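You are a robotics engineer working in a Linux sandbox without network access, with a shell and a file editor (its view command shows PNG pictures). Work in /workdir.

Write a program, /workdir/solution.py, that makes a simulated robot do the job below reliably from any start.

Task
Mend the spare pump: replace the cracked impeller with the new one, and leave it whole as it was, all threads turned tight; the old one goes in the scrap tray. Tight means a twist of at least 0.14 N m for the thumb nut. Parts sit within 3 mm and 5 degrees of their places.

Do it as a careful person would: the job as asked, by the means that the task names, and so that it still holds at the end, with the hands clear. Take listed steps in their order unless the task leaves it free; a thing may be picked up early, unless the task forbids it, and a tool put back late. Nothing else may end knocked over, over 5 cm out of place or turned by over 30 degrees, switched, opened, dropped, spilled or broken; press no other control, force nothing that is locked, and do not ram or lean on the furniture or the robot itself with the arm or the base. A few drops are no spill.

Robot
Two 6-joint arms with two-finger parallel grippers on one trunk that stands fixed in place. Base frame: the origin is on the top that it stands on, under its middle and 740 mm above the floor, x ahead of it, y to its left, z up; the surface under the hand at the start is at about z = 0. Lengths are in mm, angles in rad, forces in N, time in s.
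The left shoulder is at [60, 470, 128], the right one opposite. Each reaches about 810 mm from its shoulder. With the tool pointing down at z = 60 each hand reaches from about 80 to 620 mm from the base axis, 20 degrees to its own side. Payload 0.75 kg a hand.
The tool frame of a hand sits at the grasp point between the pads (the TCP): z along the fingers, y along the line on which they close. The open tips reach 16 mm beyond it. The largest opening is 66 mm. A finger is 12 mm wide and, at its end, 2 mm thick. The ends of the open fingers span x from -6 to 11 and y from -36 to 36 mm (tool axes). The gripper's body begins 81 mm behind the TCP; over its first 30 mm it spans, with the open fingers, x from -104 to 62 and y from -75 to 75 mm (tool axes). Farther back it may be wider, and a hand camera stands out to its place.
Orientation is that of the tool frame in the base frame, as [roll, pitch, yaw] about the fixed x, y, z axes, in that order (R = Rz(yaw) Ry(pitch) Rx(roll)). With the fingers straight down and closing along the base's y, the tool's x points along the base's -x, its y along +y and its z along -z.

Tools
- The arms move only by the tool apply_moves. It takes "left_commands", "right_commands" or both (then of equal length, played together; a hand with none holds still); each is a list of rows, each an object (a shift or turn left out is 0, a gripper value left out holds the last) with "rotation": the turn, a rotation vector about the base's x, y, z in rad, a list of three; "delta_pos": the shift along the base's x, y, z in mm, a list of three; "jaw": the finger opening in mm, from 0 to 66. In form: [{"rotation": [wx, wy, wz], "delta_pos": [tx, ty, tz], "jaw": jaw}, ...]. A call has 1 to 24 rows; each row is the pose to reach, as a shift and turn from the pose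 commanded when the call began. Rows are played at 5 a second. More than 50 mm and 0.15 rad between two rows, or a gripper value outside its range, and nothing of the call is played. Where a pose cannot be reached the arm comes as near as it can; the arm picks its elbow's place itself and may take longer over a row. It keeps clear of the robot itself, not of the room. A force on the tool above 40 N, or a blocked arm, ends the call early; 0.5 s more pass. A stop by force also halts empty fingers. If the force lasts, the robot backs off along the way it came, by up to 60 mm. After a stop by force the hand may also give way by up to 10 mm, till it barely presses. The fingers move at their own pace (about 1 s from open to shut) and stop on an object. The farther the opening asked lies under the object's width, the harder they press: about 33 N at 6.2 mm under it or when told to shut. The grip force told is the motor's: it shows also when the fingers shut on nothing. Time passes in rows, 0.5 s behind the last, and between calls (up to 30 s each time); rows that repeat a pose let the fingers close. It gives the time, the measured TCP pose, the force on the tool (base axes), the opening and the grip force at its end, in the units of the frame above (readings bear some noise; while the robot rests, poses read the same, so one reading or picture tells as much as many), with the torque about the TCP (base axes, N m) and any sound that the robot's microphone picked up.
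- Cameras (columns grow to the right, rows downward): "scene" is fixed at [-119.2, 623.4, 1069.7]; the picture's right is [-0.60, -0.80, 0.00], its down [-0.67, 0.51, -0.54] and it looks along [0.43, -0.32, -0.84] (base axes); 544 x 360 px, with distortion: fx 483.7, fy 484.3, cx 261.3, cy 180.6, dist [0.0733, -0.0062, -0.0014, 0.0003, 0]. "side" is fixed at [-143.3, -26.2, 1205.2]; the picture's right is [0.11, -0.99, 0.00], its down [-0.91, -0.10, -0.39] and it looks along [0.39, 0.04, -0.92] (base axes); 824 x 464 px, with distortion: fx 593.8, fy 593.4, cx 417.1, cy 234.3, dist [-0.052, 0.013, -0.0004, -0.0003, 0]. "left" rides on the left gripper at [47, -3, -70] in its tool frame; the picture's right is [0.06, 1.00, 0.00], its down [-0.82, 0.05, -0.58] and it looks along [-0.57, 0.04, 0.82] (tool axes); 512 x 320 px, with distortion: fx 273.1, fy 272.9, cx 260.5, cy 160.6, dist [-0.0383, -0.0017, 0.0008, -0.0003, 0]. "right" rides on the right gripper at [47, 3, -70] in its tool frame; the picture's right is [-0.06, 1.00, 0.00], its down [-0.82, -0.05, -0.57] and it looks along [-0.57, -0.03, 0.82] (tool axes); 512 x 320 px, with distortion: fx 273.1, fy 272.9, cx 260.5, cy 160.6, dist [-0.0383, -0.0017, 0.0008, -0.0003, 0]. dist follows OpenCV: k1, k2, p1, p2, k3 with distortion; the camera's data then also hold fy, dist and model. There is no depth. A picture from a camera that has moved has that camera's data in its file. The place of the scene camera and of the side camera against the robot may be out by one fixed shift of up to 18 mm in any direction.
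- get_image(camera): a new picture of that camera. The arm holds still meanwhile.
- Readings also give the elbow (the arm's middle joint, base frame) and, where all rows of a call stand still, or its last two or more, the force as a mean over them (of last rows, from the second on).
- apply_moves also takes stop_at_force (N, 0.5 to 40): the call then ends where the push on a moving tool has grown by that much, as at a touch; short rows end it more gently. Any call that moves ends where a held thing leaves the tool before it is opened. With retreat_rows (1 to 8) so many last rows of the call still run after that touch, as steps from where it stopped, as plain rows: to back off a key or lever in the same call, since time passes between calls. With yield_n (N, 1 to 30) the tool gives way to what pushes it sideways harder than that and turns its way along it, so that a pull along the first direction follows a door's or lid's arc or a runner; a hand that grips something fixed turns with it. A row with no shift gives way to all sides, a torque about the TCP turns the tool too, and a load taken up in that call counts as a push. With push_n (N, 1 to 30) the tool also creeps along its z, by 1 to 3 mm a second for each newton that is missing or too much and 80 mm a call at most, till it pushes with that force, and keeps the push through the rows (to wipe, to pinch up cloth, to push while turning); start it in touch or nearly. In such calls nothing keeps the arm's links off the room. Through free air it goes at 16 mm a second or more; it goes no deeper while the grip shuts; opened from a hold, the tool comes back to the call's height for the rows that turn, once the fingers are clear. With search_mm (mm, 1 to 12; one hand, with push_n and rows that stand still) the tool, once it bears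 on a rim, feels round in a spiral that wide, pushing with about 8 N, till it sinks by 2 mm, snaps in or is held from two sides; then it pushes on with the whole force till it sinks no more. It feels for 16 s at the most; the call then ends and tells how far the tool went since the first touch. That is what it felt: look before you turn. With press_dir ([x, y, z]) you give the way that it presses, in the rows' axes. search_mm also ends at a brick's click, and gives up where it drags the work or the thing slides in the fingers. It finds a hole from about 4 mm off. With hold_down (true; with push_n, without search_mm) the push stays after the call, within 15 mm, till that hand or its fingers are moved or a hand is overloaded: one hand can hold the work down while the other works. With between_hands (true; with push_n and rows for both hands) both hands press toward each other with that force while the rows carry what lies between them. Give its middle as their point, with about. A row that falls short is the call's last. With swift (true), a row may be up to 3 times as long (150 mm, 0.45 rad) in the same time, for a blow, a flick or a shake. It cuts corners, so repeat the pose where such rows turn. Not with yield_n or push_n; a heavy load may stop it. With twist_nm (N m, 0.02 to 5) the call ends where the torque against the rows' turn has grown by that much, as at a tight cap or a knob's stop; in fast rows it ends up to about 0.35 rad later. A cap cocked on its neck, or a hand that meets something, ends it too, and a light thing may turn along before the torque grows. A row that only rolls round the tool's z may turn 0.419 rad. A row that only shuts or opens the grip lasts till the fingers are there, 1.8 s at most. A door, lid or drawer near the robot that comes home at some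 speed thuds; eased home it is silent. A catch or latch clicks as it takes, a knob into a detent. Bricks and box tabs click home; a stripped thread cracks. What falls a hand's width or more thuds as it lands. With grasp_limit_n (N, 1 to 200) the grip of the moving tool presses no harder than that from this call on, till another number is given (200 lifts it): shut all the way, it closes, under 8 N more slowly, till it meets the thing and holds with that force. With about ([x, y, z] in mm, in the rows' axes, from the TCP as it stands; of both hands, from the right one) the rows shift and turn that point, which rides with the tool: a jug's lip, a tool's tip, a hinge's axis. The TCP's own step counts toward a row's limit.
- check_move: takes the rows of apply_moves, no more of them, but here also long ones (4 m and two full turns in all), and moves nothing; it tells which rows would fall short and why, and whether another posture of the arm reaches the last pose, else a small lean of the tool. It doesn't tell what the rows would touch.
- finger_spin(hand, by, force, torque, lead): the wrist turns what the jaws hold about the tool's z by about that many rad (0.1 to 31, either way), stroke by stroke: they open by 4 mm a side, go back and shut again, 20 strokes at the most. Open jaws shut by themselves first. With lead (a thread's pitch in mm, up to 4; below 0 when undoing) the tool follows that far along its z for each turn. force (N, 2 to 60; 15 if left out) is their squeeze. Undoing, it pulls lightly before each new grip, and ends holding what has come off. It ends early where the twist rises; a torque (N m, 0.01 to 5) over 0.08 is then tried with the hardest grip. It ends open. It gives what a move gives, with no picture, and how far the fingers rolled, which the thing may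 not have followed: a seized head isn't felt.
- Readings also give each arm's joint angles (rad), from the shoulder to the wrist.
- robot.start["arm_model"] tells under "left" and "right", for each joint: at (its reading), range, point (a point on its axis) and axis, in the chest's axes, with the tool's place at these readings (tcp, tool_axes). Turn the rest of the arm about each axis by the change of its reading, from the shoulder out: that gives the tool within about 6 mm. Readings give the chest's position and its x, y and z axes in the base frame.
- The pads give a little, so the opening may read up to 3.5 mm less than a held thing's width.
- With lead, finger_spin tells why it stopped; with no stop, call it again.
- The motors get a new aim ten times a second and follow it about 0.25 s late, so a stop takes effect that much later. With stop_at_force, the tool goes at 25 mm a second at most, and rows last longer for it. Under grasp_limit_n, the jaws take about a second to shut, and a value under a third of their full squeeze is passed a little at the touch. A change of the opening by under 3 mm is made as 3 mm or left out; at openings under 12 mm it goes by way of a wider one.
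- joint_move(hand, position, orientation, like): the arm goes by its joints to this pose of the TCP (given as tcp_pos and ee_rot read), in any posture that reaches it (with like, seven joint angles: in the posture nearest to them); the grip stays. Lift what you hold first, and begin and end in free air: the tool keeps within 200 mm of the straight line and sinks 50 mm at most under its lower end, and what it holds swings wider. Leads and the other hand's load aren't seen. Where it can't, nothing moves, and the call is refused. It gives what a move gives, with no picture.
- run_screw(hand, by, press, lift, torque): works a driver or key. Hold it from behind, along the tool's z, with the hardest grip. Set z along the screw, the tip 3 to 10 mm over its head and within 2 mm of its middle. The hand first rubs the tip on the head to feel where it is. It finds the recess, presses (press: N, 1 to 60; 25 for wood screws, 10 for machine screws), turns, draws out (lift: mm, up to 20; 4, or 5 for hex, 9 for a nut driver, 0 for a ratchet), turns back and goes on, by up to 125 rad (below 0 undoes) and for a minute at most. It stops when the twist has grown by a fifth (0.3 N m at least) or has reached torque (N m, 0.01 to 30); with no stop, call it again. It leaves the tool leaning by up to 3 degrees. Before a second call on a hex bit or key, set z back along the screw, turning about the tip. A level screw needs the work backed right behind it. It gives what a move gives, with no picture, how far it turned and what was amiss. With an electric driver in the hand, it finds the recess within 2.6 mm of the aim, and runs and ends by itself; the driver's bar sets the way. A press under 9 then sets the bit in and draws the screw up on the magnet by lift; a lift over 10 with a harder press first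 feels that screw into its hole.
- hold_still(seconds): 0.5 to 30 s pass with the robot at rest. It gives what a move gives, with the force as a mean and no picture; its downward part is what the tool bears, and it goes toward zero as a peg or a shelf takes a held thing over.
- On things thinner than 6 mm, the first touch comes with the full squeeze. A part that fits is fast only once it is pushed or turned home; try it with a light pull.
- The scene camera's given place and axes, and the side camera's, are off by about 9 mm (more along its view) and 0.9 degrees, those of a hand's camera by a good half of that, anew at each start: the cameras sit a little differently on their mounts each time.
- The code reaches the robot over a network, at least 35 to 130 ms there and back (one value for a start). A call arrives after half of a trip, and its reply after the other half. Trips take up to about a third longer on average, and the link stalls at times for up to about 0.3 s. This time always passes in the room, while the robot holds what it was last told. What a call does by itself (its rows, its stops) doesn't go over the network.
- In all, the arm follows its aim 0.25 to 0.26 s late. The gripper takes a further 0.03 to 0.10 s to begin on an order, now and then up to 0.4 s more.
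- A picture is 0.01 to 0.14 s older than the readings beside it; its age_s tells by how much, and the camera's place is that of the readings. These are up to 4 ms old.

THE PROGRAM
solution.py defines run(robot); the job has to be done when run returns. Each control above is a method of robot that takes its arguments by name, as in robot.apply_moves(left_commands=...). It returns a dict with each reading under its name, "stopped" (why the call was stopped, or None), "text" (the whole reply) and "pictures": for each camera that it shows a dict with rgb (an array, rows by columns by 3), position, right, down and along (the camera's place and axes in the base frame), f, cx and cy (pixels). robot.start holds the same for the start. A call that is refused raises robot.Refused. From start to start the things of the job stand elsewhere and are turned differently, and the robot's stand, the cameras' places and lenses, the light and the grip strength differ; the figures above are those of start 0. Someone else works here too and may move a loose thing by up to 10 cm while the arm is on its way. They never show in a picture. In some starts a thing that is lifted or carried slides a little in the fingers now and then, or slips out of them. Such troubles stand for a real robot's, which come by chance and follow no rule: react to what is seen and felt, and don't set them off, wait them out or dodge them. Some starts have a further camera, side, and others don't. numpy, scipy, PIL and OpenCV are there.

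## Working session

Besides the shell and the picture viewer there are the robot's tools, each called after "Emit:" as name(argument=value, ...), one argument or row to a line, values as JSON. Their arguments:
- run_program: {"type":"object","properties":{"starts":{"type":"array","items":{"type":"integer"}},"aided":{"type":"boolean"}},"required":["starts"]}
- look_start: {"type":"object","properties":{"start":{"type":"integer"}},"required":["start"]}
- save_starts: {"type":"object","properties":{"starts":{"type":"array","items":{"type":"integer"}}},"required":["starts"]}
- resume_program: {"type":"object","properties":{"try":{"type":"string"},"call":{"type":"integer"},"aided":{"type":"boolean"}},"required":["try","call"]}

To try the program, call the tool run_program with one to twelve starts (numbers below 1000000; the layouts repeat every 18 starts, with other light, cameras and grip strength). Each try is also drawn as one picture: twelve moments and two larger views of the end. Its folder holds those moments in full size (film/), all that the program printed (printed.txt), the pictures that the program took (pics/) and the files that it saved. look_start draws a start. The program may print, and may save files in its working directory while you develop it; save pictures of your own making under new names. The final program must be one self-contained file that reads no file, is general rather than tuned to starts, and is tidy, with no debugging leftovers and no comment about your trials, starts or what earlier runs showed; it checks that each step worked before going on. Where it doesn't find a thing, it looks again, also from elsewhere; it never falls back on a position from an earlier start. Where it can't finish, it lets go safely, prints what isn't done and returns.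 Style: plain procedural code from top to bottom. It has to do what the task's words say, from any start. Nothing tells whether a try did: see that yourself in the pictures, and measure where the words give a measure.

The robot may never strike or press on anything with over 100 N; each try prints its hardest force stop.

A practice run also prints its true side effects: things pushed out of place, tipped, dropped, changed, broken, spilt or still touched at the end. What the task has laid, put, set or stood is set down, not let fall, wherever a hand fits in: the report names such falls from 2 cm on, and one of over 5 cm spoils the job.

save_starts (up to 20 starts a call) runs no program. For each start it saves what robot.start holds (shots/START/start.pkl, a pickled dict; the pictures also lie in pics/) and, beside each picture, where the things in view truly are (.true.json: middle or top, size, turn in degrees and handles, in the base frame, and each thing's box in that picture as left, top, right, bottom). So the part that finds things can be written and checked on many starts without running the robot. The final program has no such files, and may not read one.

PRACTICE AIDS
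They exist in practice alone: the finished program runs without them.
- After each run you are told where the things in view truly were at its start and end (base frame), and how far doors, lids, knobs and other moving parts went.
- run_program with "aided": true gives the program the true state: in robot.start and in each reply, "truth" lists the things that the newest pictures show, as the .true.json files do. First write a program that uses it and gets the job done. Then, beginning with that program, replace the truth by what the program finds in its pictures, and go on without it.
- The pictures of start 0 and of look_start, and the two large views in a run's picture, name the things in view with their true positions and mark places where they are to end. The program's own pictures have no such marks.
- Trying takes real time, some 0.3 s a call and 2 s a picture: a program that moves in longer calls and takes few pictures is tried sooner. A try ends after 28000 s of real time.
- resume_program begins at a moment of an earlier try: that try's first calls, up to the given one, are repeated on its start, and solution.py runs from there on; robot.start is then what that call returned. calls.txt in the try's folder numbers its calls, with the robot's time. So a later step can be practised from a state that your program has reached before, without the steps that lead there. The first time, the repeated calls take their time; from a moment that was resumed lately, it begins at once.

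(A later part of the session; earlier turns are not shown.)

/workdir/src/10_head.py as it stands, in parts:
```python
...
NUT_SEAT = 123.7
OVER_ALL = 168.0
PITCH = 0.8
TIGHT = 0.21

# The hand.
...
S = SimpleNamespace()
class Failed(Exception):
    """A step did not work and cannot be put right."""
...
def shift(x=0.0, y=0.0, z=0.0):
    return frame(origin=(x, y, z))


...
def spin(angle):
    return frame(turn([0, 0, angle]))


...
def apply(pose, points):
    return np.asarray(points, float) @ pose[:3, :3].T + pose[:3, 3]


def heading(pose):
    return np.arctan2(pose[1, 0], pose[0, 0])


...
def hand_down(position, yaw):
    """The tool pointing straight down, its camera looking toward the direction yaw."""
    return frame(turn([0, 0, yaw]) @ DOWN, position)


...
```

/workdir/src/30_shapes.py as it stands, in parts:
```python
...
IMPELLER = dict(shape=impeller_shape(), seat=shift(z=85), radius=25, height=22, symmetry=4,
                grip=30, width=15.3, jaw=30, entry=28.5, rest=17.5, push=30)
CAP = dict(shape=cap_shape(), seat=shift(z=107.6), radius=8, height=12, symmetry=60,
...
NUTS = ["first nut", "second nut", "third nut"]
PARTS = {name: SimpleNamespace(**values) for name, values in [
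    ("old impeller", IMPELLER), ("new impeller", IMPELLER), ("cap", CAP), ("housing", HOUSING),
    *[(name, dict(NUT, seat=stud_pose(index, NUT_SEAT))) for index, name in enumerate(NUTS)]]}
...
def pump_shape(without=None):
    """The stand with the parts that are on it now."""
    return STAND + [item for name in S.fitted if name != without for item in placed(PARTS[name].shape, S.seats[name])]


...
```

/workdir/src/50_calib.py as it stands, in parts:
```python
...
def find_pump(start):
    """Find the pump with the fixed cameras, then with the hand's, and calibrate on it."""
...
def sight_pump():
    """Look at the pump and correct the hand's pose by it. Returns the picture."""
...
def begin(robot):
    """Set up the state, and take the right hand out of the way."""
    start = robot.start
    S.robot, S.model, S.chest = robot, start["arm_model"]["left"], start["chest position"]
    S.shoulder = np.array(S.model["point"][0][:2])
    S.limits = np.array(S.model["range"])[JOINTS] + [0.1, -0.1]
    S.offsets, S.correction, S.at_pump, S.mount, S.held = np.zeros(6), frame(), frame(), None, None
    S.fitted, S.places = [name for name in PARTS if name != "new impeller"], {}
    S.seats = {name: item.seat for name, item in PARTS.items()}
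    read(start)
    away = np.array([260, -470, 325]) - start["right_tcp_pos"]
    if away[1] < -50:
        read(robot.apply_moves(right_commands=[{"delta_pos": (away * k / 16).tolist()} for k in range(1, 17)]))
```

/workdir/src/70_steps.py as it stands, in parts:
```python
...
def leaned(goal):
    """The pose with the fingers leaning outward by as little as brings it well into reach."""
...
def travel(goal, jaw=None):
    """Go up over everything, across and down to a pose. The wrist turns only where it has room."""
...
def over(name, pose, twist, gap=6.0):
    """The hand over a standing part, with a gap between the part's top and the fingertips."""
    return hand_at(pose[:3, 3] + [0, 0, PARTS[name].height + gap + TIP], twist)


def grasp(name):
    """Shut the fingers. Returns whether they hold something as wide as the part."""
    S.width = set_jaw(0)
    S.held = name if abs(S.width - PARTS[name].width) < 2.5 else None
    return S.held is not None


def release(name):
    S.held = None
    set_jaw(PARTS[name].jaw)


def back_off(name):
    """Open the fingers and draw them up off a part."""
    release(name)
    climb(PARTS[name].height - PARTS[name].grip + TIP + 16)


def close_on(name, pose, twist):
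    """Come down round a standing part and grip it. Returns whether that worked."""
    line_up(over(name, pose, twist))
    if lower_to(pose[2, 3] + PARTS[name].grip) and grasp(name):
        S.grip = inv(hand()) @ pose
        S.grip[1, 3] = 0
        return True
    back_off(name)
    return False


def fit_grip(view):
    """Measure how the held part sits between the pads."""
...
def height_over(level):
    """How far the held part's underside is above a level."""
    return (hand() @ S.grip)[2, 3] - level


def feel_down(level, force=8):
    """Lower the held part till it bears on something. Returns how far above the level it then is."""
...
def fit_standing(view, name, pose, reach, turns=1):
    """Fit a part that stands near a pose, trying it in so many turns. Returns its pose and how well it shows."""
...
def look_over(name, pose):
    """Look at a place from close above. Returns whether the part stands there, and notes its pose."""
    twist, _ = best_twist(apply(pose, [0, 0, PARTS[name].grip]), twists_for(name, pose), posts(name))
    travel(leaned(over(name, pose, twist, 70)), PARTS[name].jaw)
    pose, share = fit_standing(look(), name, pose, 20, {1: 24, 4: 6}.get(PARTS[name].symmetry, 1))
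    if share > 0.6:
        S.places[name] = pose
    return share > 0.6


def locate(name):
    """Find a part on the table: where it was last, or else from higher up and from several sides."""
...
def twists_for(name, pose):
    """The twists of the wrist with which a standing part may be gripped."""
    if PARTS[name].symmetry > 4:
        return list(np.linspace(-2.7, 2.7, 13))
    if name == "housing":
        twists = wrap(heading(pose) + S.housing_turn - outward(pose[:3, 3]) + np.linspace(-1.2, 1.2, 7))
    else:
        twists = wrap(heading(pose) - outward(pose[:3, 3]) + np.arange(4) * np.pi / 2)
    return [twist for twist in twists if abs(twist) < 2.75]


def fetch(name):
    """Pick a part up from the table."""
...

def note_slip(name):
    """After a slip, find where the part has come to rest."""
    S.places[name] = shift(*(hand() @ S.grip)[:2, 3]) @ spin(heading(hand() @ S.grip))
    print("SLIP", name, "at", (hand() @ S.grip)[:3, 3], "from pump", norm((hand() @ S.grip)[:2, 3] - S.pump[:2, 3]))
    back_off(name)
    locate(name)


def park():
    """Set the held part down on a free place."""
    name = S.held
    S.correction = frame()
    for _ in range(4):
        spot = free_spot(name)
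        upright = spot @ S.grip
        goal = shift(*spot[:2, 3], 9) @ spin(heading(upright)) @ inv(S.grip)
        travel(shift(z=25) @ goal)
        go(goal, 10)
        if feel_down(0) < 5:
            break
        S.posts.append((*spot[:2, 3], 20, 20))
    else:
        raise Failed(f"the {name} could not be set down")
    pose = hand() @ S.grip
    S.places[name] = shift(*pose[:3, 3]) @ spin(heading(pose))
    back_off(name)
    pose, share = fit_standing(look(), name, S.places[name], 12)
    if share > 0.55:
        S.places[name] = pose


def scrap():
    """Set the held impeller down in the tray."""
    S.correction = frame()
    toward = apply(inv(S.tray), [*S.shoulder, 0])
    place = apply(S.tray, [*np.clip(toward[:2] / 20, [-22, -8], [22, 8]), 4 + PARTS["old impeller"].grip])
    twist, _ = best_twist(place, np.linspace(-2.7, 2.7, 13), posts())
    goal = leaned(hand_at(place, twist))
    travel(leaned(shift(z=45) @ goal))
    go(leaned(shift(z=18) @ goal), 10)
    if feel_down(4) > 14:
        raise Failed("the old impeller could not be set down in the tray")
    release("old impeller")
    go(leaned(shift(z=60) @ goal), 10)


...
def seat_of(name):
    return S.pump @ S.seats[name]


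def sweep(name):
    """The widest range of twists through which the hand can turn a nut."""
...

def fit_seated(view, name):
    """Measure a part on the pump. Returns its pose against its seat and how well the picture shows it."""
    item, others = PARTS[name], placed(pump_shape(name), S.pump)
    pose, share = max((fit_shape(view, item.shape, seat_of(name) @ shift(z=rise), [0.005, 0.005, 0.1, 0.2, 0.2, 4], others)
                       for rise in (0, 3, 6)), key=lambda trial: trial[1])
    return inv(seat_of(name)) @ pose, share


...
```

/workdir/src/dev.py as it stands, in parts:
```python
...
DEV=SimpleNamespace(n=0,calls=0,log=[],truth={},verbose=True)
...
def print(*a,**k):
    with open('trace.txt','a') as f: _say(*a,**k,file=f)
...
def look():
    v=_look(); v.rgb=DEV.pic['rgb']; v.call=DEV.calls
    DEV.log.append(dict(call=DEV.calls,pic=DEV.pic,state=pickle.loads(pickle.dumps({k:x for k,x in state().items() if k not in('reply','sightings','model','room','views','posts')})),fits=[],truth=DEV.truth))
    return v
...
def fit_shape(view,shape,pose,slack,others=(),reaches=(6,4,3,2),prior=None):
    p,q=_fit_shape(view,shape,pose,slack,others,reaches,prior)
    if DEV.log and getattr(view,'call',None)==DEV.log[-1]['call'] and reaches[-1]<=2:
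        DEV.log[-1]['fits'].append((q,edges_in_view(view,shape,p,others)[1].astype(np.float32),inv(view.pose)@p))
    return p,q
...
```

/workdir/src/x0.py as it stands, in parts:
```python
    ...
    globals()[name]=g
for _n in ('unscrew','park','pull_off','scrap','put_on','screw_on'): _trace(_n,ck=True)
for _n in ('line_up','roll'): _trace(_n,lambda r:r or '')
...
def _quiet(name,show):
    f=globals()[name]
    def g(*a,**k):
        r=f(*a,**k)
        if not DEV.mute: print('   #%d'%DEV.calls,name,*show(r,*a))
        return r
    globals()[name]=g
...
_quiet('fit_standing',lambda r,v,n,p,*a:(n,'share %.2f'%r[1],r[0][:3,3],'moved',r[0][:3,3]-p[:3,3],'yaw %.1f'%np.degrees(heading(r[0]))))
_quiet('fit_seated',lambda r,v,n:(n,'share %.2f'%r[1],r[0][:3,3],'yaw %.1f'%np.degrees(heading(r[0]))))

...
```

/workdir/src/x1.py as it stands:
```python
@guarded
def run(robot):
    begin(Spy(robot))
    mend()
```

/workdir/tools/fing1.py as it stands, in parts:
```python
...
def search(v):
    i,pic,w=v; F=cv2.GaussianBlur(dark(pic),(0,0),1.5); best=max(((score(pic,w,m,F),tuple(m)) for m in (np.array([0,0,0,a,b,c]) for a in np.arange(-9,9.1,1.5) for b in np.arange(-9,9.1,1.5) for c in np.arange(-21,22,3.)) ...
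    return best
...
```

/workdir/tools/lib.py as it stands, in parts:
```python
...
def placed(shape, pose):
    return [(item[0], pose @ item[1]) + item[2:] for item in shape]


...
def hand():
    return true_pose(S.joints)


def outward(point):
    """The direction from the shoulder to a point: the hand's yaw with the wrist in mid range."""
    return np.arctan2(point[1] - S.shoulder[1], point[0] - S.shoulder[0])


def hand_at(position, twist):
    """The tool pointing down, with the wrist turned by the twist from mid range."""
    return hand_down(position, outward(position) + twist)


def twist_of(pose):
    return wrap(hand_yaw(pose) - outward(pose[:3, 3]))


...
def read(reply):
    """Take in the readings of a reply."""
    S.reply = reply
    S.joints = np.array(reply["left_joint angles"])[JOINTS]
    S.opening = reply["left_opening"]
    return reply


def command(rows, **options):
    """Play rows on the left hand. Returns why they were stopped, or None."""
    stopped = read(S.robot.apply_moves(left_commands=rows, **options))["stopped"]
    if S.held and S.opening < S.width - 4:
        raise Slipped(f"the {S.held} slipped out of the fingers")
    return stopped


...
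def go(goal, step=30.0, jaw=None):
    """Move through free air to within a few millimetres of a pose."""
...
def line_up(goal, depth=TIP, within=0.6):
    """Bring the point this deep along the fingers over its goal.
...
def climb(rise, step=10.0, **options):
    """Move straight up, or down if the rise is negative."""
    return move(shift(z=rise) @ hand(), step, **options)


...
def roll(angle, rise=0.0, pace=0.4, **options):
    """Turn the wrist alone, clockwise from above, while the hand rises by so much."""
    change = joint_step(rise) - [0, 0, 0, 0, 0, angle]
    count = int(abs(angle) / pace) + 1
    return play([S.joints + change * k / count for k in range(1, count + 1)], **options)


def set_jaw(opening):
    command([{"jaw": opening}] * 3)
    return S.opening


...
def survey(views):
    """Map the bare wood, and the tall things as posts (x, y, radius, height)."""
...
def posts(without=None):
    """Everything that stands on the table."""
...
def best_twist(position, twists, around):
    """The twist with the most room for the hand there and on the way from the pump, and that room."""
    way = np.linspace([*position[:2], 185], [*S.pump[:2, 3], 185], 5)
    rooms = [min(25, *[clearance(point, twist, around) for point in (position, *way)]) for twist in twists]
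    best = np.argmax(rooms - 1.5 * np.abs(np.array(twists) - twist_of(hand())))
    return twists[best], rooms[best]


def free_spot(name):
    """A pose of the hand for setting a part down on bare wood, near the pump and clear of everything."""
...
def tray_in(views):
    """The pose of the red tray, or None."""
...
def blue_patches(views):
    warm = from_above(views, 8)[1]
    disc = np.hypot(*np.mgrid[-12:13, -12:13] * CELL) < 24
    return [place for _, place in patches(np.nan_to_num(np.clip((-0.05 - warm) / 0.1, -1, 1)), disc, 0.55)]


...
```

```bash
cd /workdir; python3 - <<'EOF'
p='/workdir/src/30_shapes.py'; s=open(p).read()
s=s.replace("[item for name in S.fitted if name != without for item in placed(PARTS[name].shape, S.seats[name])]","[item for name, pose in S.fitted.items() if name != without for item in placed(PARTS[name].shape, pose)]")
s=s.replace("rest=17.5, push=30","rest=17.5, push=23")
open(p,'w').write(s)
p='/workdir/src/50_calib.py'; s=open(p).read()
a=s.index('    S.fitted, S.places'); b=s.index('    read(start)')
s=s[:a]+'''    S.seats, S.places, S.idle = {name: item.seat for name, item in PARTS.items()}, {}, []
    S.fitted = {name: seat for name, seat in S.seats.items() if name != "new impeller"}
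'''+s[b:]
open(p,'w').write(s)
p='/workdir/src/70_steps.py'; s=open(p).read()
a=s.index('def note_slip'); b=s.index('def park')
s=s[:a]+s[b:]
s=s.replace('''    twist, _ = best_twist(apply(pose, [0, 0, PARTS[name].grip]), twists_for(name, pose), posts(name))
    travel(leaned(over(name, pose, twist, 70)), PARTS[name].jaw)
''','''    twist, room = best_twist(apply(pose, [0, 0, PARTS[name].grip]), twists_for(name, pose), posts(name))
    if room < -12:
        return False
    travel(leaned(over(name, pose, twist, 70)), PARTS[name].jaw)
''')
s=s.replace('''    S.width = set_jaw(0)
    S.held = name if abs(S.width - PARTS[name].width) < 2.5 else None
    return S.held is not None
''','''    S.width = set_jaw(0)
    return abs(S.width - PARTS[name].width) < 2.5
''')
s=s.replace('''        S.grip = inv(hand()) @ pose
        S.grip[1, 3] = 0''','''        S.held, S.grip = name, inv(hand()) @ pose
        S.grip[1, 3] = 0''')
a=s.index('def fit_seated')
s=s[:a]+'''def on_seat(name):
    """Look at a part's place on the pump. Returns how far over its seat it sits, or None if it is not there."""
    item, view, others = PARTS[name], sight_pump(), placed(pump_shape(name), S.pump)
    pose, share = max((fit_shape(view, item.shape, seat_of(name) @ shift(z=rise), [0.005, 0.005, 0.1, 0.2, 0.2, 4], others)
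                       for rise in np.arange(0, item.rest + 5, 3)), key=lambda trial: trial[1])
    if share < 0.55:
        S.fitted.pop(name, None)
        return None
    rise = pose[2, 3] - seat_of(name)[2, 3]
    S.fitted[name] = shift(z=rise) @ S.seats[name]
    return rise


def grip_on_pump(name, twist):
    """Grip a part that sits on the pump."""
    S.correction, pose = S.at_pump, S.pump @ S.fitted[name]
    for _ in range(3):
        travel(over(name, pose, twist, 10), PARTS[name].jaw)
        sight_pump()
        if close_on(name, pose, twist):
            return
    raise Failed(f"the {name} could not be gripped")


def comes_off(rise, force):
    """Pull the held part straight up. Returns whether it followed; if not, the pull is taken off again."""
    start = hand()[2, 3]
    stopped = climb(rise, 1.5, stop_at_force=force)
    if hand()[2, 3] - start > 0.35 * rise:
        return True
    if not stopped:
        climb(-rise)
    return False


def stroke(name, twist, **options):
    """Turn a gripped nut along its thread to this twist of the wrist. Returns why it was stopped, or None."""
    before, S.held = twist_of(hand()), None
    stopped = roll(before - twist, PITCH * (twist - before) / (2 * np.pi), **options)
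    rise = S.fitted[name][2, 3] - NUT_SEAT + PITCH * (twist_of(hand()) - before) / (2 * np.pi)
    S.fitted[name] = shift(z=np.clip(rise, 0, THREAD)) @ S.seats[name]
    return stopped


def regrip(name, twist):
    """Let go of a nut, turn the wrist back and grip it anew."""
    release(name)
    goal = apply(S.pump @ S.fitted[name], [0, 0, PARTS[name].grip])
    roll(twist_of(hand()) - twist, np.clip(0.6 * (goal[2] - hand()[2, 3]), -2, 2))
    if not grasp(name) or norm(hand()[:2, 3] - goal[:2]) > 3.5:
        back_off(name)
        grip_on_pump(name, twist)


def unscrew(name):
    """Turn a nut off its stud."""
    low, high = sweep(name)
    grip_on_pump(name, low)
    for _ in range(int(14 * 2 * np.pi / (high - low))):
        stroke(name, high)
        if S.fitted[name][2, 3] > NUT_SEAT + THREAD - 0.3:
            S.held, S.grip = name, inv(hand_down([0, 0, PARTS[name].grip], 0))
            if comes_off(16, 15):
                del S.fitted[name]
                climb(25)
                return fit_grip(look())
        regrip(name, low)
    raise Failed(f"the {name} does not come off")


def note_shaft():
    """Take the turn of the square shaft from the vanes of the old impeller."""
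    name, S.correction = "old impeller", S.at_pump
    travel(over(name, seat_of(name), twist_of(hand()), 20))
    view = sight_pump()
    pose, share = max((fit_shape(view, PARTS[name].shape, seat_of(name) @ spin(yaw), [0.005, 0.005, 0.3, 0.5, 0.5, 0.5])
                       for yaw in np.arange(6) * np.pi / 12), key=lambda trial: trial[1])
    if share < 0.5:
        raise Failed("the old impeller does not show on the shaft")
    S.seats[name] = S.seats["new impeller"] = S.fitted[name] = S.seats[name] @ spin(heading(inv(seat_of(name)) @ pose))


def shaft_twist(name):
    """The twist with which to work on the pump's axis; on an impeller the fingers come down over two vanes."""
    twists = twists_for(name, seat_of(name)) if "impeller" in name else [0.9]
    return min(twists, key=lambda twist: abs(twist - 0.9))


def pull_off(name):
    """Lift the housing off its studs, or pull the cap or the impeller off the shaft."""
    item = PARTS[name]
    grip_on_pump(name, shaft_twist(name))
    for _ in range(8):
        rise = height_over(seat_of(name)[2, 3])
        if rise > item.entry + 6:
            del S.fitted[name]
            return fit_grip(look())
        climb(max(item.entry + 12 - rise, 15), 3, stop_at_force=38 if item.push else 20)
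    raise Failed(f"the {name} does not come off")


def insert(name, twist):
    """Bring the held part onto its stud or shaft, as far as a light push takes it."""
    item, level = PARTS[name], seat_of(name)[2, 3]
    S.correction = S.at_pump
    target = min((seat_of(name) @ spin(2 * np.pi * k / item.symmetry) for k in range(item.symmetry)),
                 key=lambda pose: abs(twist_of(pose @ inv(S.grip)) - twist))
    for _ in range(4):
        travel(shift(z=item.entry + 14) @ target @ inv(S.grip))
        for _ in range(2):
            fit_grip(look() if name == "housing" else sight_pump())
            line_up(shift(z=item.entry + 7) @ target @ inv(S.grip), item.grip, 0.4)
        gap = feel_down(level, 6)
        if gap > item.rest + 1.8:
            command([{}] * 4, push_n=min(max(item.push, 10), 15), search_mm=4)
            gap = feel_down(level, 10)
        if gap < item.rest + 1.8:
            S.fitted[name] = shift(z=max(gap, 0)) @ S.seats[name]
            return
    raise Failed(f"the {name} does not go on")


def push_on(name):
    """Put the impeller, the cap or the housing on the pump. Returns whether it shows to be home."""
    item = PARTS[name]
    if name in S.fitted:
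        grip_on_pump(name, shaft_twist(name))
        push = 30 if item.push else 12
    else:
        fetch(name)
        insert(name, shaft_twist(name))
        push = item.push
    if push:
        command([{}] * 15, push_n=push)
        command([{}] * 4, push_n=2)
    S.fitted[name] = S.seats[name]
    back_off(name)
    rise = on_seat(name)
    if rise is None:
        find_again(name)
    return rise is not None and rise < 1.5


def start_thread(name):
    """Put a nut on its stud and turn it till it no longer lifts off."""
    low, high = sweep(name)
    if name in S.fitted:
        grip_on_pump(name, high)
    else:
        fetch(name)
        insert(name, high - 0.06)
    for _ in range(4):
        roll(twist_of(hand()) - low, -2.0, twist_nm=0.15)
        if not comes_off(12, 10):
            S.fitted[name] = shift(z=THREAD - PITCH * (high - low) / (2 * np.pi)) @ S.seats[name]
            return back_off(name)
        del S.fitted[name]
        insert(name, high - 0.06)
    raise Failed(f"the {name} does not take the thread")


def twist_felt():
    return S.reply["left_ft_torque"][2]


def run_down(name):
    """Spin a nut down to less than a turn over its seat."""
    low, high = sweep(name)
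    grip_on_pump(name, high)
    while True:
        left = (S.fitted[name][2, 3] - NUT_SEAT - 0.6) * 2 * np.pi / PITCH
        if stroke(name, max(low, high - left), twist_nm=0.15):
            break
        S.idle.append(twist_felt())
        if left < high - low + 0.5:
            break
        regrip(name, high)
    back_off(name)


def tighten(name):
    """Turn a nut in short steps. Returns whether the twist, less the wrist's own friction, came well over the mark."""
    low, high = sweep(name)
    grip_on_pump(name, high)
    idle, felt, strained = max(np.median(S.idle or [0]), 0), [0, 0, 0], 0
    while twist_of(hand()) > low + 0.25 and np.mean(felt[-3:]) < TIGHT and strained < 16 and S.opening > S.width - 1.2:
        stroke(name, twist_of(hand()) - (0.2 if felt[-1] < 0.06 else 0.06 if felt[-1] < 0.16 else 0.02))
        felt.append(twist_felt() - idle)
        strained += felt[-1] > 0.12
    back_off(name)
    return np.mean(felt[-3:]) >= TIGHT or (strained == 16 and np.mean(felt[-8:]) > 0.165)


def screw_on(name):
    """Put a nut on its stud, run it down and turn it tight. Returns whether it shows to be home."""
    start_thread(name)
    run_down(name)
    if not any(tighten(name) for _ in range(8)):
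        raise Failed(f"the {name} does not turn tight")
    rise = on_seat(name)
    if rise is None or rise > 2:
        raise Failed(f"the {name} is tight but not down on the housing")
    return True


# ---------------------------------------------------------------- the job

def find_again(name):
    """See where a part that has left the fingers came to rest: on its seat or on the table."""
    lost = hand() @ S.grip
    print("SLIP", name, "at", lost[:3, 3], "from pump", norm(lost[:2, 3] - S.pump[:2, 3]))
    S.fitted.pop(name, None)
    back_off(name)
    if norm(lost[:2, 3] - seat_of(name)[:2, 3]) > 15 or on_seat(name) is None:
        S.places[name] = shift(*lost[:2, 3]) @ spin(heading(lost))
        locate(name)


def in_tray(name):
    return name in S.places and np.all(np.abs((inv(S.tray) @ S.places[name])[:2, 3]) < [42, 27])


def take_off(name):
    """Take a part off the pump and set it down. Returns whether it is where it belongs."""
    if name in S.fitted:
        unscrew(name) if name in NUTS else pull_off(name)
        scrap() if name == "old impeller" else park()
    elif name == "old impeller" and not in_tray(name):
        fetch(name)
        scrap()
    return name != "old impeller" or in_tray(name)


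def see_through(step, name):
    """Do a step till it has worked, finding the part again whenever it slips out of the fingers."""
    for _ in range(6):
        try:
            if step(name):
                return
        except Slipped:
            find_again(name)
    raise Failed(f"the {name} does not end up where it belongs")


def mend():
    views = find_pump(S.robot.start)
    survey(views)
    S.tray = tray_in(views)
    S.places["new impeller"] = shift(*blue_patches(views)[0])
    S.places["housing"] = shift(*free_spot("housing")[:2, 3])
    for name in NUTS + ["housing", "cap"]:
        see_through(take_off, name)
    note_shaft()
    see_through(take_off, "old impeller")
    for name in ("new impeller", "cap", "housing"):
        see_through(push_on, name)
    for name in NUTS:
        see_through(screw_on, name)
    travel(leaned(hand_at(S.pump[:3, 3] + [0, 0, 250], 0)))
'''
s=s.replace("heading(pose) + S.housing_turn - outward(pose[:3, 3])","heading(pose) - heading(S.pump) + outward(S.pump[:3, 3]) + 0.9 - outward(pose[:3, 3])")
s=s.replace('''    release("old impeller")
    go(leaned(shift(z=60) @ goal), 10)
''','''    pose = hand() @ S.grip
    S.places["old impeller"] = shift(*pose[:2, 3], 4) @ spin(heading(pose))
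    release("old impeller")
    go(leaned(shift(z=60) @ goal), 10)
    fit_standing(look(), "old impeller", S.places["old impeller"], 15, 6)
''')
open(p,'w').write(s)
p='/workdir/src/10_head.py'; s=open(p).read()
s=s.replace("PITCH = 0.8\n","PITCH = 0.8\nTHREAD = 4.9\n")
open(p,'w').write(s)
p='/workdir/src/x0.py'; s=open(p).read()
s=s.replace("('unscrew','park','pull_off','scrap','put_on','screw_on')","('unscrew','park','pull_off','scrap','push_on','screw_on','tighten','find_again')")
a=s.index("_quiet('fit_seated'"); b=s.index("\n",a)
s=s[:a]+"_quiet('on_seat',lambda r,n:(n,'rise',r,'shares',np.array([f[0] for f in DEV.log[-1]['fits']])))"+s[b:]
open(p,'w').write(s)
EOF
./build.sh src/x1.py
```

```text
(no output)
```

Emit:
run_program(
  starts=[0,1,2,3],
)

```text
start 0: the program ran to its end; ended at 1070 s after 660 calls; force stops 0; side effects: none; picture: runs/030_start0/film.png
truly, at the start (base frame, mm): new impeller middle [397.0, 198.0, 11.0], turned -115.0 degrees; pump housing middle [245.0, 200.0, 117.0], turned -90.0 degrees; thumb nut middle [298.0, 200.0, 132.0], turned -90.0 degrees; thumb nut middle [230.0, 244.0, 132.0], turned -90.0 degrees; thumb nut middle [230.0, 156.0, 132.0], turned -90.0 degrees; scrap top [259.0, 66.0, 4.0], turned 178.0 degrees; leaflet middle [554.0, 503.0, 133.0], turned -94.0 degrees; scrap tray middle [259.0, 66.0, 14.0], turned 178.0 degrees
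truly, at the end (base frame, mm): new impeller middle [250.0, 200.0, 96.0], turned -90.0 degrees; pump housing middle [246.0, 201.0, 117.0], turned -90.0 degrees; shaft cap middle [250.0, 200.0, 114.0], turned 13.0 degrees; thumb nut middle [298.0, 200.0, 132.0], turned -20.0 degrees; thumb nut middle [230.0, 244.0, 132.0], turned -34.0 degrees; thumb nut middle [230.0, 156.0, 132.0], turned -74.0 degrees; cracked impeller middle [248.0, 78.0, 15.0], turned -77.0 degrees; scrap top [259.0, 66.0, 4.0], turned 178.0 degrees; scrap tray middle [259.0, 66.0, 14.0], turned 178.0 degrees

start 1: the program ran to its end; ended at 1142 s after 687 calls; force stops 0; side effects: none; picture: runs/030_start1/film.png
truly, at the start (base frame, mm): new impeller middle [278.0, 148.0, 11.0], turned 79.0 degrees; pump housing middle [145.0, 150.0, 117.0], turned -90.0 degrees; shaft cap middle [150.0, 150.0, 114.0], turned -90.0 degrees; thumb nut middle [198.0, 150.0, 132.0], turned -90.0 degrees; thumb nut middle [130.0, 194.0, 132.0], turned -90.0 degrees; thumb nut middle [130.0, 106.0, 132.0], turned -90.0 degrees; scrap top [135.0, -70.0, 4.0], turned -90.0 degrees; leaflet middle [316.0, 569.0, 133.0], turned -93.0 degrees
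truly, at the end (base frame, mm): new impeller middle [150.0, 150.0, 96.0], turned 90.0 degrees; pump housing middle [146.0, 150.0, 117.0], turned -90.0 degrees; shaft cap middle [150.0, 150.0, 114.0], turned -89.0 degrees; thumb nut middle [198.0, 150.0, 132.0], turned 67.0 degrees; thumb nut middle [130.0, 194.0, 132.0], turned -32.0 degrees; thumb nut middle [130.0, 106.0, 132.0], turned 24.0 degrees; cracked impeller middle [127.0, -47.0, 15.0], turned 85.0 degrees; scrap top [135.0, -70.0, 4.0], turned -90.0 degrees; scrap tray middle [135.0, -70.0, 14.0], turned -90.0 degrees

start 2: the program ran to its end; ended at 1103 s after 712 calls; force stops 1, the hardest at 42 N; side effects: none; picture: runs/030_start2/film.png
truly, at the start (base frame, mm): new impeller middle [66.0, 134.0, 11.0], turned 161.0 degrees; pump housing middle [195.0, 100.0, 117.0], turned -90.0 degrees; thumb nut middle [248.0, 100.0, 132.0], turned -90.0 degrees; thumb nut middle [180.0, 144.0, 132.0], turned -90.0 degrees; thumb nut middle [180.0, 56.0, 132.0], turned -90.0 degrees; scrap top [185.0, -120.0, 4.0], turned -90.0 degrees; leaflet middle [491.0, 420.0, 133.0], turned -94.0 degrees
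truly, at the end (base frame, mm): new impeller middle [200.0, 100.0, 96.0], turned 0.0 degrees; pump housing middle [196.0, 100.0, 117.0], turned -90.0 degrees; shaft cap middle [200.0, 100.0, 114.0], turned -64.0 degrees; thumb nut middle [248.0, 100.0, 132.0], turned -15.0 degrees; thumb nut middle [180.0, 144.0, 132.0], turned -130.0 degrees; thumb nut middle [180.0, 56.0, 132.0], turned 89.0 degrees; cracked impeller middle [179.0, -96.0, 15.0], turned -167.0 degrees; scrap top [185.0, -120.0, 4.0], turned -90.0 degrees; scrap tray middle [185.0, -120.0, 14.0], turned -90.0 degrees

start 3: the program ran to its end; ended at 1012 s after 640 calls; force stops 0; side effects: none; picture: runs/030_start3/film.png
truly, at the start (base frame, mm): new impeller middle [369.0, 162.0, 11.0], turned -120.0 degrees; pump housing middle [245.0, 200.0, 117.0], turned -90.0 degrees; thumb nut middle [298.0, 200.0, 132.0], turned -90.0 degrees; thumb nut middle [230.0, 244.0, 132.0], turned -90.0 degrees; thumb nut middle [230.0, 156.0, 132.0], turned -90.0 degrees; scrap top [235.0, -20.0, 4.0], turned -90.0 degrees; leaflet middle [471.0, 595.0, 133.0], turned -92.0 degrees
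truly, at the end (base frame, mm): new impeller middle [250.0, 200.0, 96.0], turned -180.0 degrees; pump housing middle [245.0, 201.0, 117.0], turned -90.0 degrees; shaft cap middle [250.0, 200.0, 114.0], turned -88.0 degrees; thumb nut middle [298.0, 200.0, 132.0], turned 60.0 degrees; thumb nut middle [230.0, 244.0, 132.0], turned 1.0 degrees; thumb nut middle [230.0, 156.0, 132.0], turned 149.0 degrees; cracked impeller middle [232.0, 2.0, 15.0], turned -6.0 degrees; scrap top [235.0, -20.0, 4.0], turned -90.0 degrees; scrap tray middle [235.0, -20.0, 14.0], turned -90.0 degrees
```

View /workdir/runs/030_start2/film.png

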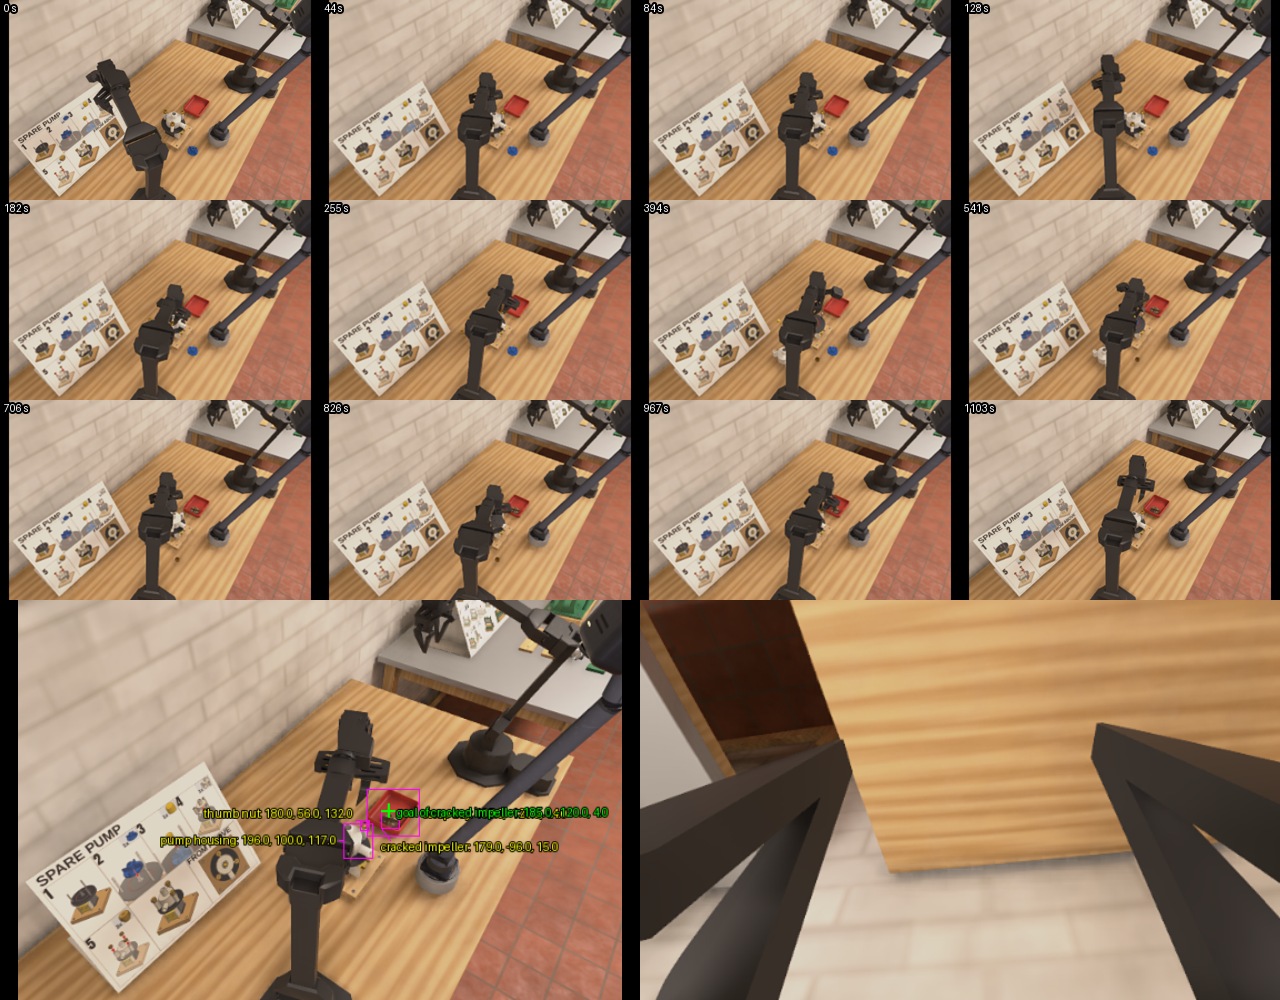

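```bash
cd /workdir; cat > tools/sum.py <<'EOF'
import sys,re,glob
for d in sorted(sum([glob.glob(f'/workdir/runs/{a}*') for a in sys.argv[1:]],[]),key=lambda d:(d.split('/')[-1][:3],int(d.split('start')[-1]))):
    L=open(d+'/trace.txt').read().split('\n'); out=[]; tz=None; cur=''
    for l in L:
        m=re.match(r'CK (\d+) == (\w+) ?(.*)',l)
        if m:
            cur=m.group(2)
            if cur=='tighten': tz=[]; out.append(tz)
            else: tz=None
        elif 'roll(' in l and tz is not None and 'jaw 1' in l or (tz is not None and 'roll(' in l and 'jaw 20' in l): tz.append(int(round(100*float(re.search(r'Tz (\S+)',l).group(1)))))
        elif l.startswith('SLIP'): out.append(re.sub(r'\s+',' ',l)[:70]+' after '+prev)
        elif 'passed its limit' in l: out.append('FORCE '+l.split()[0]+' '+cur+' '+re.search(r'at \d+ N',l).group(0))
        elif 'went since' in l: out.append('search'+l.split()[0]+re.search(r'\[.*?\]',l).group(0).replace(' ',''))
        elif 'heard' in l and not re.search('heard: (pop|snap)',l): out.append(l.strip()[:60])
        elif 'on_seat' in l:
            r=l.split('rise ')[1].split()[0]; out.append('r%.1f'%float(r) if r!='None' else 'rNONE'+l.split()[0])
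        elif 'likely' in l: out.append('WIDE')
        elif re.search(r'(grasp\(\)|lower_to\(.*?\)) 0.0',l): out.append('MISS'+l.split()[0])
        elif 'Failed:' in l or 'Error' in l: out.append(l)
        if m and cur!='find_again': prev=cur+m.group(1)
    print(d.split('/')[-1],' '.join(('T%d'%len(o)+str(o[-7:]).replace(' ','')) if isinstance(o,list) else o for o in out))
EOF
python3 tools/sum.py 030
```

```text
030_start0 r0.7 r-0.2 r0.0 search#360[-1.1,-1.9,-4.4] T28[10,16,23,23,23,24,27] r0.7 search#467[-0.8,-1.2,-4.3] T27[11,23,21,20,22,25,22] r0.3 T28[5,16,19,23,22,23,26] r0.6
030_start1 r1.3 r0.4 search#331[0.7,0.4,-1.1] r0.5 search#364[-2.4,1.5,-4.1] T28[15,14,20,16,24,24,26] r0.5 search#477[-1.8,0.1,-4.5] T28[16,17,22,21,23,23,26] r0.6 search#606[-2.1,1.5,-4.4] T31[16,20,21,21,24,26,26] r0.6
030_start2 r10.8 FORCE #289 push_on at 42 N r0.8 r-0.3 r0.1 T25[4,2,-1,18,22,23,27] r0.1 T37[23,23,22,21,26,26,28] r0.2 search#617[-0.6,0.3,-3.9] T28[14,18,20,23,23,23,26] r0.2
030_start3 r1.0 r0.3 r0.1 search#357[-2.1,0.1,-4.3] T25[5,1,7,3,19,21,26] r0.1 T27[3,12,9,8,27,24,28] r0.3 T29[18,21,19,17,23,31,26] r-0.1
```

Emit:
run_program(
  starts=[4,5,8,9,13,14,16,17],
)

```text
start 4: the program ran to its end; ended at 155 s after 81 calls; force stops 2, the hardest at 60 N; side effects: wp housing is still touched; wp nut1 is still touched; picture: runs/031_start4/film.png
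truly, at the start (base frame, mm): new impeller middle [284.0, 312.0, 11.0], turned 168.0 degrees; pump housing middle [245.0, 150.0, 117.0], turned -90.0 degrees; thumb nut middle [298.0, 150.0, 132.0], turned -90.0 degrees; thumb nut middle [230.0, 194.0, 132.0], turned -90.0 degrees; thumb nut middle [230.0, 106.0, 132.0], turned -90.0 degrees; scrap top [235.0, -70.0, 4.0], turned -90.0 degrees; leaflet middle [548.0, 417.0, 133.0], turned -88.0 degrees
truly, at the end (base frame, mm): new impeller middle [284.0, 312.0, 11.0], turned 168.0 degrees; pump housing middle [246.0, 150.0, 117.0], turned -90.0 degrees; shaft cap middle [250.0, 150.0, 114.0], turned -90.0 degrees; thumb nut middle [381.0, 125.0, 8.0], turned -102.0 degrees; thumb nut middle [230.0, 194.0, 133.0], turned -118.0 degrees; thumb nut middle [230.0, 106.0, 132.0], turned -90.0 degrees; cracked impeller middle [250.0, 150.0, 96.0], turned -90.0 degrees; scrap top [235.0, -70.0, 4.0], turned -90.0 degrees; scrap tray middle [235.0, -70.0, 14.0], turned -90.0 degrees; leaflet middle [548.0, 417.0, 133.0], turned -88.0 degrees
EXC at 81 Failed('the arm met something on its way')

start 5: the program ran to its end; ended at 663 s after 374 calls; force stops 0; side effects: wp nut0 is still touched; picture: runs/031_start5/film.png
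truly, at the start (base frame, mm): new impeller middle [82.0, 283.0, 11.0], turned -67.0 degrees; pump housing middle [145.0, 150.0, 117.0], turned -90.0 degrees; thumb nut middle [198.0, 150.0, 132.0], turned -90.0 degrees; thumb nut middle [130.0, 194.0, 132.0], turned -90.0 degrees; thumb nut middle [130.0, 106.0, 132.0], turned -90.0 degrees; scrap top [289.0, 147.0, 4.0], turned -80.0 degrees; leaflet middle [392.0, 472.0, 133.0], turned -71.0 degrees; scrap tray middle [289.0, 147.0, 14.0], turned -80.0 degrees
truly, at the end (base frame, mm): new impeller middle [150.0, 150.0, 96.0], turned 90.0 degrees; pump housing middle [146.0, 150.0, 117.0], turned -90.0 degrees; thumb nut middle [199.0, 150.0, 145.0], turned 115.0 degrees; thumb nut middle [227.0, 16.0, 8.0], turned -150.0 degrees; thumb nut middle [20.0, 228.0, 8.0], turned 83.0 degrees; cracked impeller middle [275.0, 162.0, 15.0], turned -171.0 degrees; scrap top [289.0, 147.0, 4.0], turned -80.0 degrees; scrap tray middle [289.0, 147.0, 14.0], turned -80.0 degrees; leaflet middle [392.0, 472.0, 133.0], turned -71.0 degrees
EXC at 374 Failed("a pose is out of the arm's reach")

start 8: the program ran to its end; ended at 857 s after 511 calls; force stops 0; side effects: wp nut1 on the floor; picture: runs/031_start8/film.png
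truly, at the start (base frame, mm): new impeller middle [225.0, 276.0, 11.0], turned 4.0 degrees; pump housing middle [195.0, 100.0, 117.0], turned -90.0 degrees; shaft cap middle [200.0, 100.0, 114.0], turned -90.0 degrees; thumb nut middle [248.0, 100.0, 132.0], turned -90.0 degrees; thumb nut middle [180.0, 144.0, 132.0], turned -90.0 degrees; thumb nut middle [180.0, 56.0, 132.0], turned -90.0 degrees; scrap top [185.0, -120.0, 4.0], turned -90.0 degrees; leaflet middle [397.0, 334.0, 133.0], turned -90.0 degrees
truly, at the end (base frame, mm): 
EXC at 511 Failed('the second nut could not be gripped')

start 9: the program ran to its end; ended at 153 s after 88 calls; force stops 0; side effects: none; picture: runs/031_start9/film.png
truly, at the start (base frame, mm): new impeller middle [345.0, 28.0, 11.0], turned 47.0 degrees; pump housing middle [195.0, 50.0, 117.0], turned -90.0 degrees; thumb nut middle [248.0, 50.0, 132.0], turned -90.0 degrees; thumb nut middle [180.0, 94.0, 132.0], turned -90.0 degrees; thumb nut middle [180.0, 6.0, 132.0], turned -90.0 degrees; scrap top [185.0, -170.0, 4.0], turned -90.0 degrees; scrap tray middle [185.0, -170.0, 14.0], turned -90.0 degrees; leaflet middle [419.0, 428.0, 133.0], turned -82.0 degrees
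truly, at the end (base frame, mm): new impeller middle [345.0, 28.0, 11.0], turned 47.0 degrees; pump housing middle [195.0, 50.0, 117.0], turned -90.0 degrees; thumb nut middle [389.0, 128.0, 11.0], turned -66.0 degrees; thumb nut middle [180.0, 94.0, 132.0], turned -90.0 degrees; thumb nut middle [180.0, 6.0, 132.0], turned -90.0 degrees; scrap top [185.0, -170.0, 4.0], turned -90.0 degrees; leaflet middle [419.0, 428.0, 133.0], turned -82.0 degrees; scrap tray middle [185.0, -170.0, 14.0], turned -90.0 degrees
EXC at 88 Failed('the first nut was not found')

start 13: the program ran to its end; ended at 1206 s after 699 calls; force stops 1, the hardest at 43 N; side effects: wp nut2 is still touched; picture: runs/031_start13/film.png
truly, at the start (base frame, mm): new impeller middle [10.0, 244.0, 11.0], turned 152.0 degrees; pump housing middle [145.0, 150.0, 117.0], turned -90.0 degrees; thumb nut middle [198.0, 150.0, 132.0], turned -90.0 degrees; thumb nut middle [130.0, 194.0, 132.0], turned -90.0 degrees; thumb nut middle [130.0, 106.0, 132.0], turned -90.0 degrees; scrap top [135.0, -70.0, 4.0], turned -90.0 degrees; leaflet middle [387.0, 385.0, 133.0], turned -77.0 degrees
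truly, at the end (base frame, mm): new impeller middle [150.0, 150.0, 96.0], turned 0.0 degrees; pump housing middle [146.0, 150.0, 117.0], turned -90.0 degrees; thumb nut middle [198.0, 150.0, 132.0], turned 80.0 degrees; thumb nut middle [130.0, 194.0, 132.0], turned -1.0 degrees; thumb nut middle [133.0, 107.0, 141.0], turned -132.0 degrees; cracked impeller middle [129.0, -47.0, 15.0], turned 85.0 degrees; scrap top [135.0, -70.0, 4.0], turned -90.0 degrees; scrap tray middle [135.0, -70.0, 14.0], turned -90.0 degrees; leaflet middle [387.0, 385.0, 133.0], turned -77.0 degrees
EXC at 699 Failed('the third nut does not take the thread')

start 14: the program ran to its end; ended at 460 s after 253 calls; force stops 0; side effects: wp worn is still touched; picture: runs/031_start14/film.png
truly, at the start (base frame, mm): new impeller middle [305.0, 16.0, 11.0], turned -29.0 degrees; pump housing middle [145.0, 50.0, 117.0], turned -90.0 degrees; thumb nut middle [198.0, 50.0, 132.0], turned -90.0 degrees; thumb nut middle [130.0, 94.0, 132.0], turned -90.0 degrees; thumb nut middle [130.0, 6.0, 132.0], turned -90.0 degrees; scrap top [135.0, -170.0, 4.0], turned -90.0 degrees; leaflet middle [390.0, 364.0, 133.0], turned -96.0 degrees; scrap tray middle [135.0, -170.0, 14.0], turned -90.0 degrees
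truly, at the end (base frame, mm): new impeller middle [305.0, 16.0, 11.0], turned -29.0 degrees; pump housing middle [156.0, 247.0, 34.0], turned -79.0 degrees; shaft cap middle [28.0, 235.0, 6.0], turned -86.0 degrees; thumb nut middle [15.0, 129.0, 8.0], turned -50.0 degrees; thumb nut middle [51.0, 178.0, 8.0], turned -46.0 degrees; thumb nut middle [350.0, 78.0, 8.0], turned 177.0 degrees; cracked impeller middle [129.0, -147.0, 38.0], turned 83.0 degrees; scrap top [135.0, -170.0, 4.0], turned -90.0 degrees; scrap tray middle [135.0, -170.0, 14.0], turned -90.0 degrees
EXC at 253 Failed('the old impeller could not be set down in the tray')

start 16: the program ran to its end; ended at 1334 s after 846 calls; force stops 0; side effects: none; picture: runs/031_start16/film.png
truly, at the start (base frame, mm): new impeller middle [122.0, 274.0, 11.0], turned -85.0 degrees; pump housing middle [145.0, 0.0, 117.0], turned -90.0 degrees; shaft cap middle [150.0, 0.0, 114.0], turned -90.0 degrees; thumb nut middle [198.0, 0.0, 132.0], turned -90.0 degrees; thumb nut middle [130.0, 44.0, 132.0], turned -90.0 degrees; thumb nut middle [130.0, -44.0, 132.0], turned -90.0 degrees; scrap top [135.0, -220.0, 4.0], turned -90.0 degrees; leaflet middle [433.0, 344.0, 133.0], turned -98.0 degrees; scrap tray middle [135.0, -220.0, 14.0], turned -90.0 degrees
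truly, at the end (base frame, mm): new impeller middle [150.0, 0.0, 96.0], turned 90.0 degrees; pump housing middle [146.0, 0.0, 117.0], turned -90.0 degrees; shaft cap middle [150.0, 0.0, 114.0], turned -114.0 degrees; thumb nut middle [198.0, 0.0, 132.0], turned 45.0 degrees; thumb nut middle [130.0, 44.0, 132.0], turned -96.0 degrees; thumb nut middle [130.0, -44.0, 132.0], turned 41.0 degrees; cracked impeller middle [132.0, -202.0, 15.0], turned 83.0 degrees; scrap top [135.0, -221.0, 4.0], turned -90.0 degrees; scrap tray middle [135.0, -221.0, 14.0], turned -90.0 degrees

start 17: the program ran to its end; ended at 372 s after 196 calls; force stops 0; side effects: wp keeper is still touched; picture: runs/031_start17/film.png
truly, at the start (base frame, mm): new impeller middle [153.0, 279.0, 11.0], turned -108.0 degrees; pump housing middle [145.0, 150.0, 117.0], turned -90.0 degrees; thumb nut middle [198.0, 150.0, 132.0], turned -90.0 degrees; thumb nut middle [130.0, 194.0, 132.0], turned -90.0 degrees; thumb nut middle [130.0, 106.0, 132.0], turned -90.0 degrees; scrap top [135.0, -70.0, 4.0], turned -90.0 degrees; leaflet middle [385.0, 322.0, 133.0], turned -95.0 degrees
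truly, at the end (base frame, mm): new impeller middle [153.0, 279.0, 11.0], turned -108.0 degrees; pump housing middle [283.0, 17.0, 34.0], turned -79.0 degrees; shaft cap middle [149.0, 154.0, 135.0], turned -91.0 degrees; thumb nut middle [9.0, 163.0, 8.0], turned 95.0 degrees; thumb nut middle [23.0, 235.0, 8.0], turned 80.0 degrees; thumb nut middle [228.0, 295.0, 8.0], turned 76.0 degrees; cracked impeller middle [150.0, 150.0, 96.0], turned -90.0 degrees; scrap top [135.0, -70.0, 4.0], turned -90.0 degrees; scrap tray middle [135.0, -70.0, 14.0], turned -90.0 degrees; leaflet middle [385.0, 322.0, 133.0], turned -95.0 degrees
EXC at 196 Failed('there is no free place for the cap')
```

```bash
cd /workdir; python3 tools/sum.py 031
```

```text
031_start4 MISS#78 FORCE #80 unscrew at 58 N FORCE #81 unscrew at 60 N <run_path>.Failed: the arm met something on its way
031_start5 search#263[0.0,-0.3,-17.2] r1.5 search#297[0.0,0.2,0.0] r-0.2 r0.3 WIDE <run_path>.Failed: a pose is out of the arm's reach
031_start8 search#271[-0.2,0.2,-10.7] r1.3 r0.2 r0.2 T27[13,11,15,19,25,23,28] r0.1 search#472[9.3,9.0,-3.5] #478 apply_moves | heard: thud, thud MISS#488 MISS#498 MISS#509 <run_path>.Failed: the second nut could not be gripped
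031_start9 SLIP first nut at [325.41 117.16 44.73] from pump 153.49473115335968 after park60 WIDE WIDE WIDE <run_path>.Failed: the first nut was not found
031_start13 search#282[0.1,-0.2,-3.6] r13.1 FORCE #299 push_on at 43 N r0.9 r0.3 r0.3 search#409[-2.0,0.8,-4.6] T25[5,9,16,18,25,27,27] r0.3 T29[12,14,18,22,23,25,28] r0.3 <run_path>.Failed: the third nut does not take the thread
031_start14 <run_path>.Failed: the old impeller could not be set down in the tray
031_start16 r1.2 r-0.1 WIDE search#430[0.2,-0.2,-1.8] r0.1 T28[3,9,17,22,22,24,24] r0.2 T19[-2,2,-3,4,4,4,0] T5[15,14,17,25,29] r-0.4 T31[18,19,18,21,20,24,27] r0.2
031_start17 <run_path>.Failed: there is no free place for the cap
```

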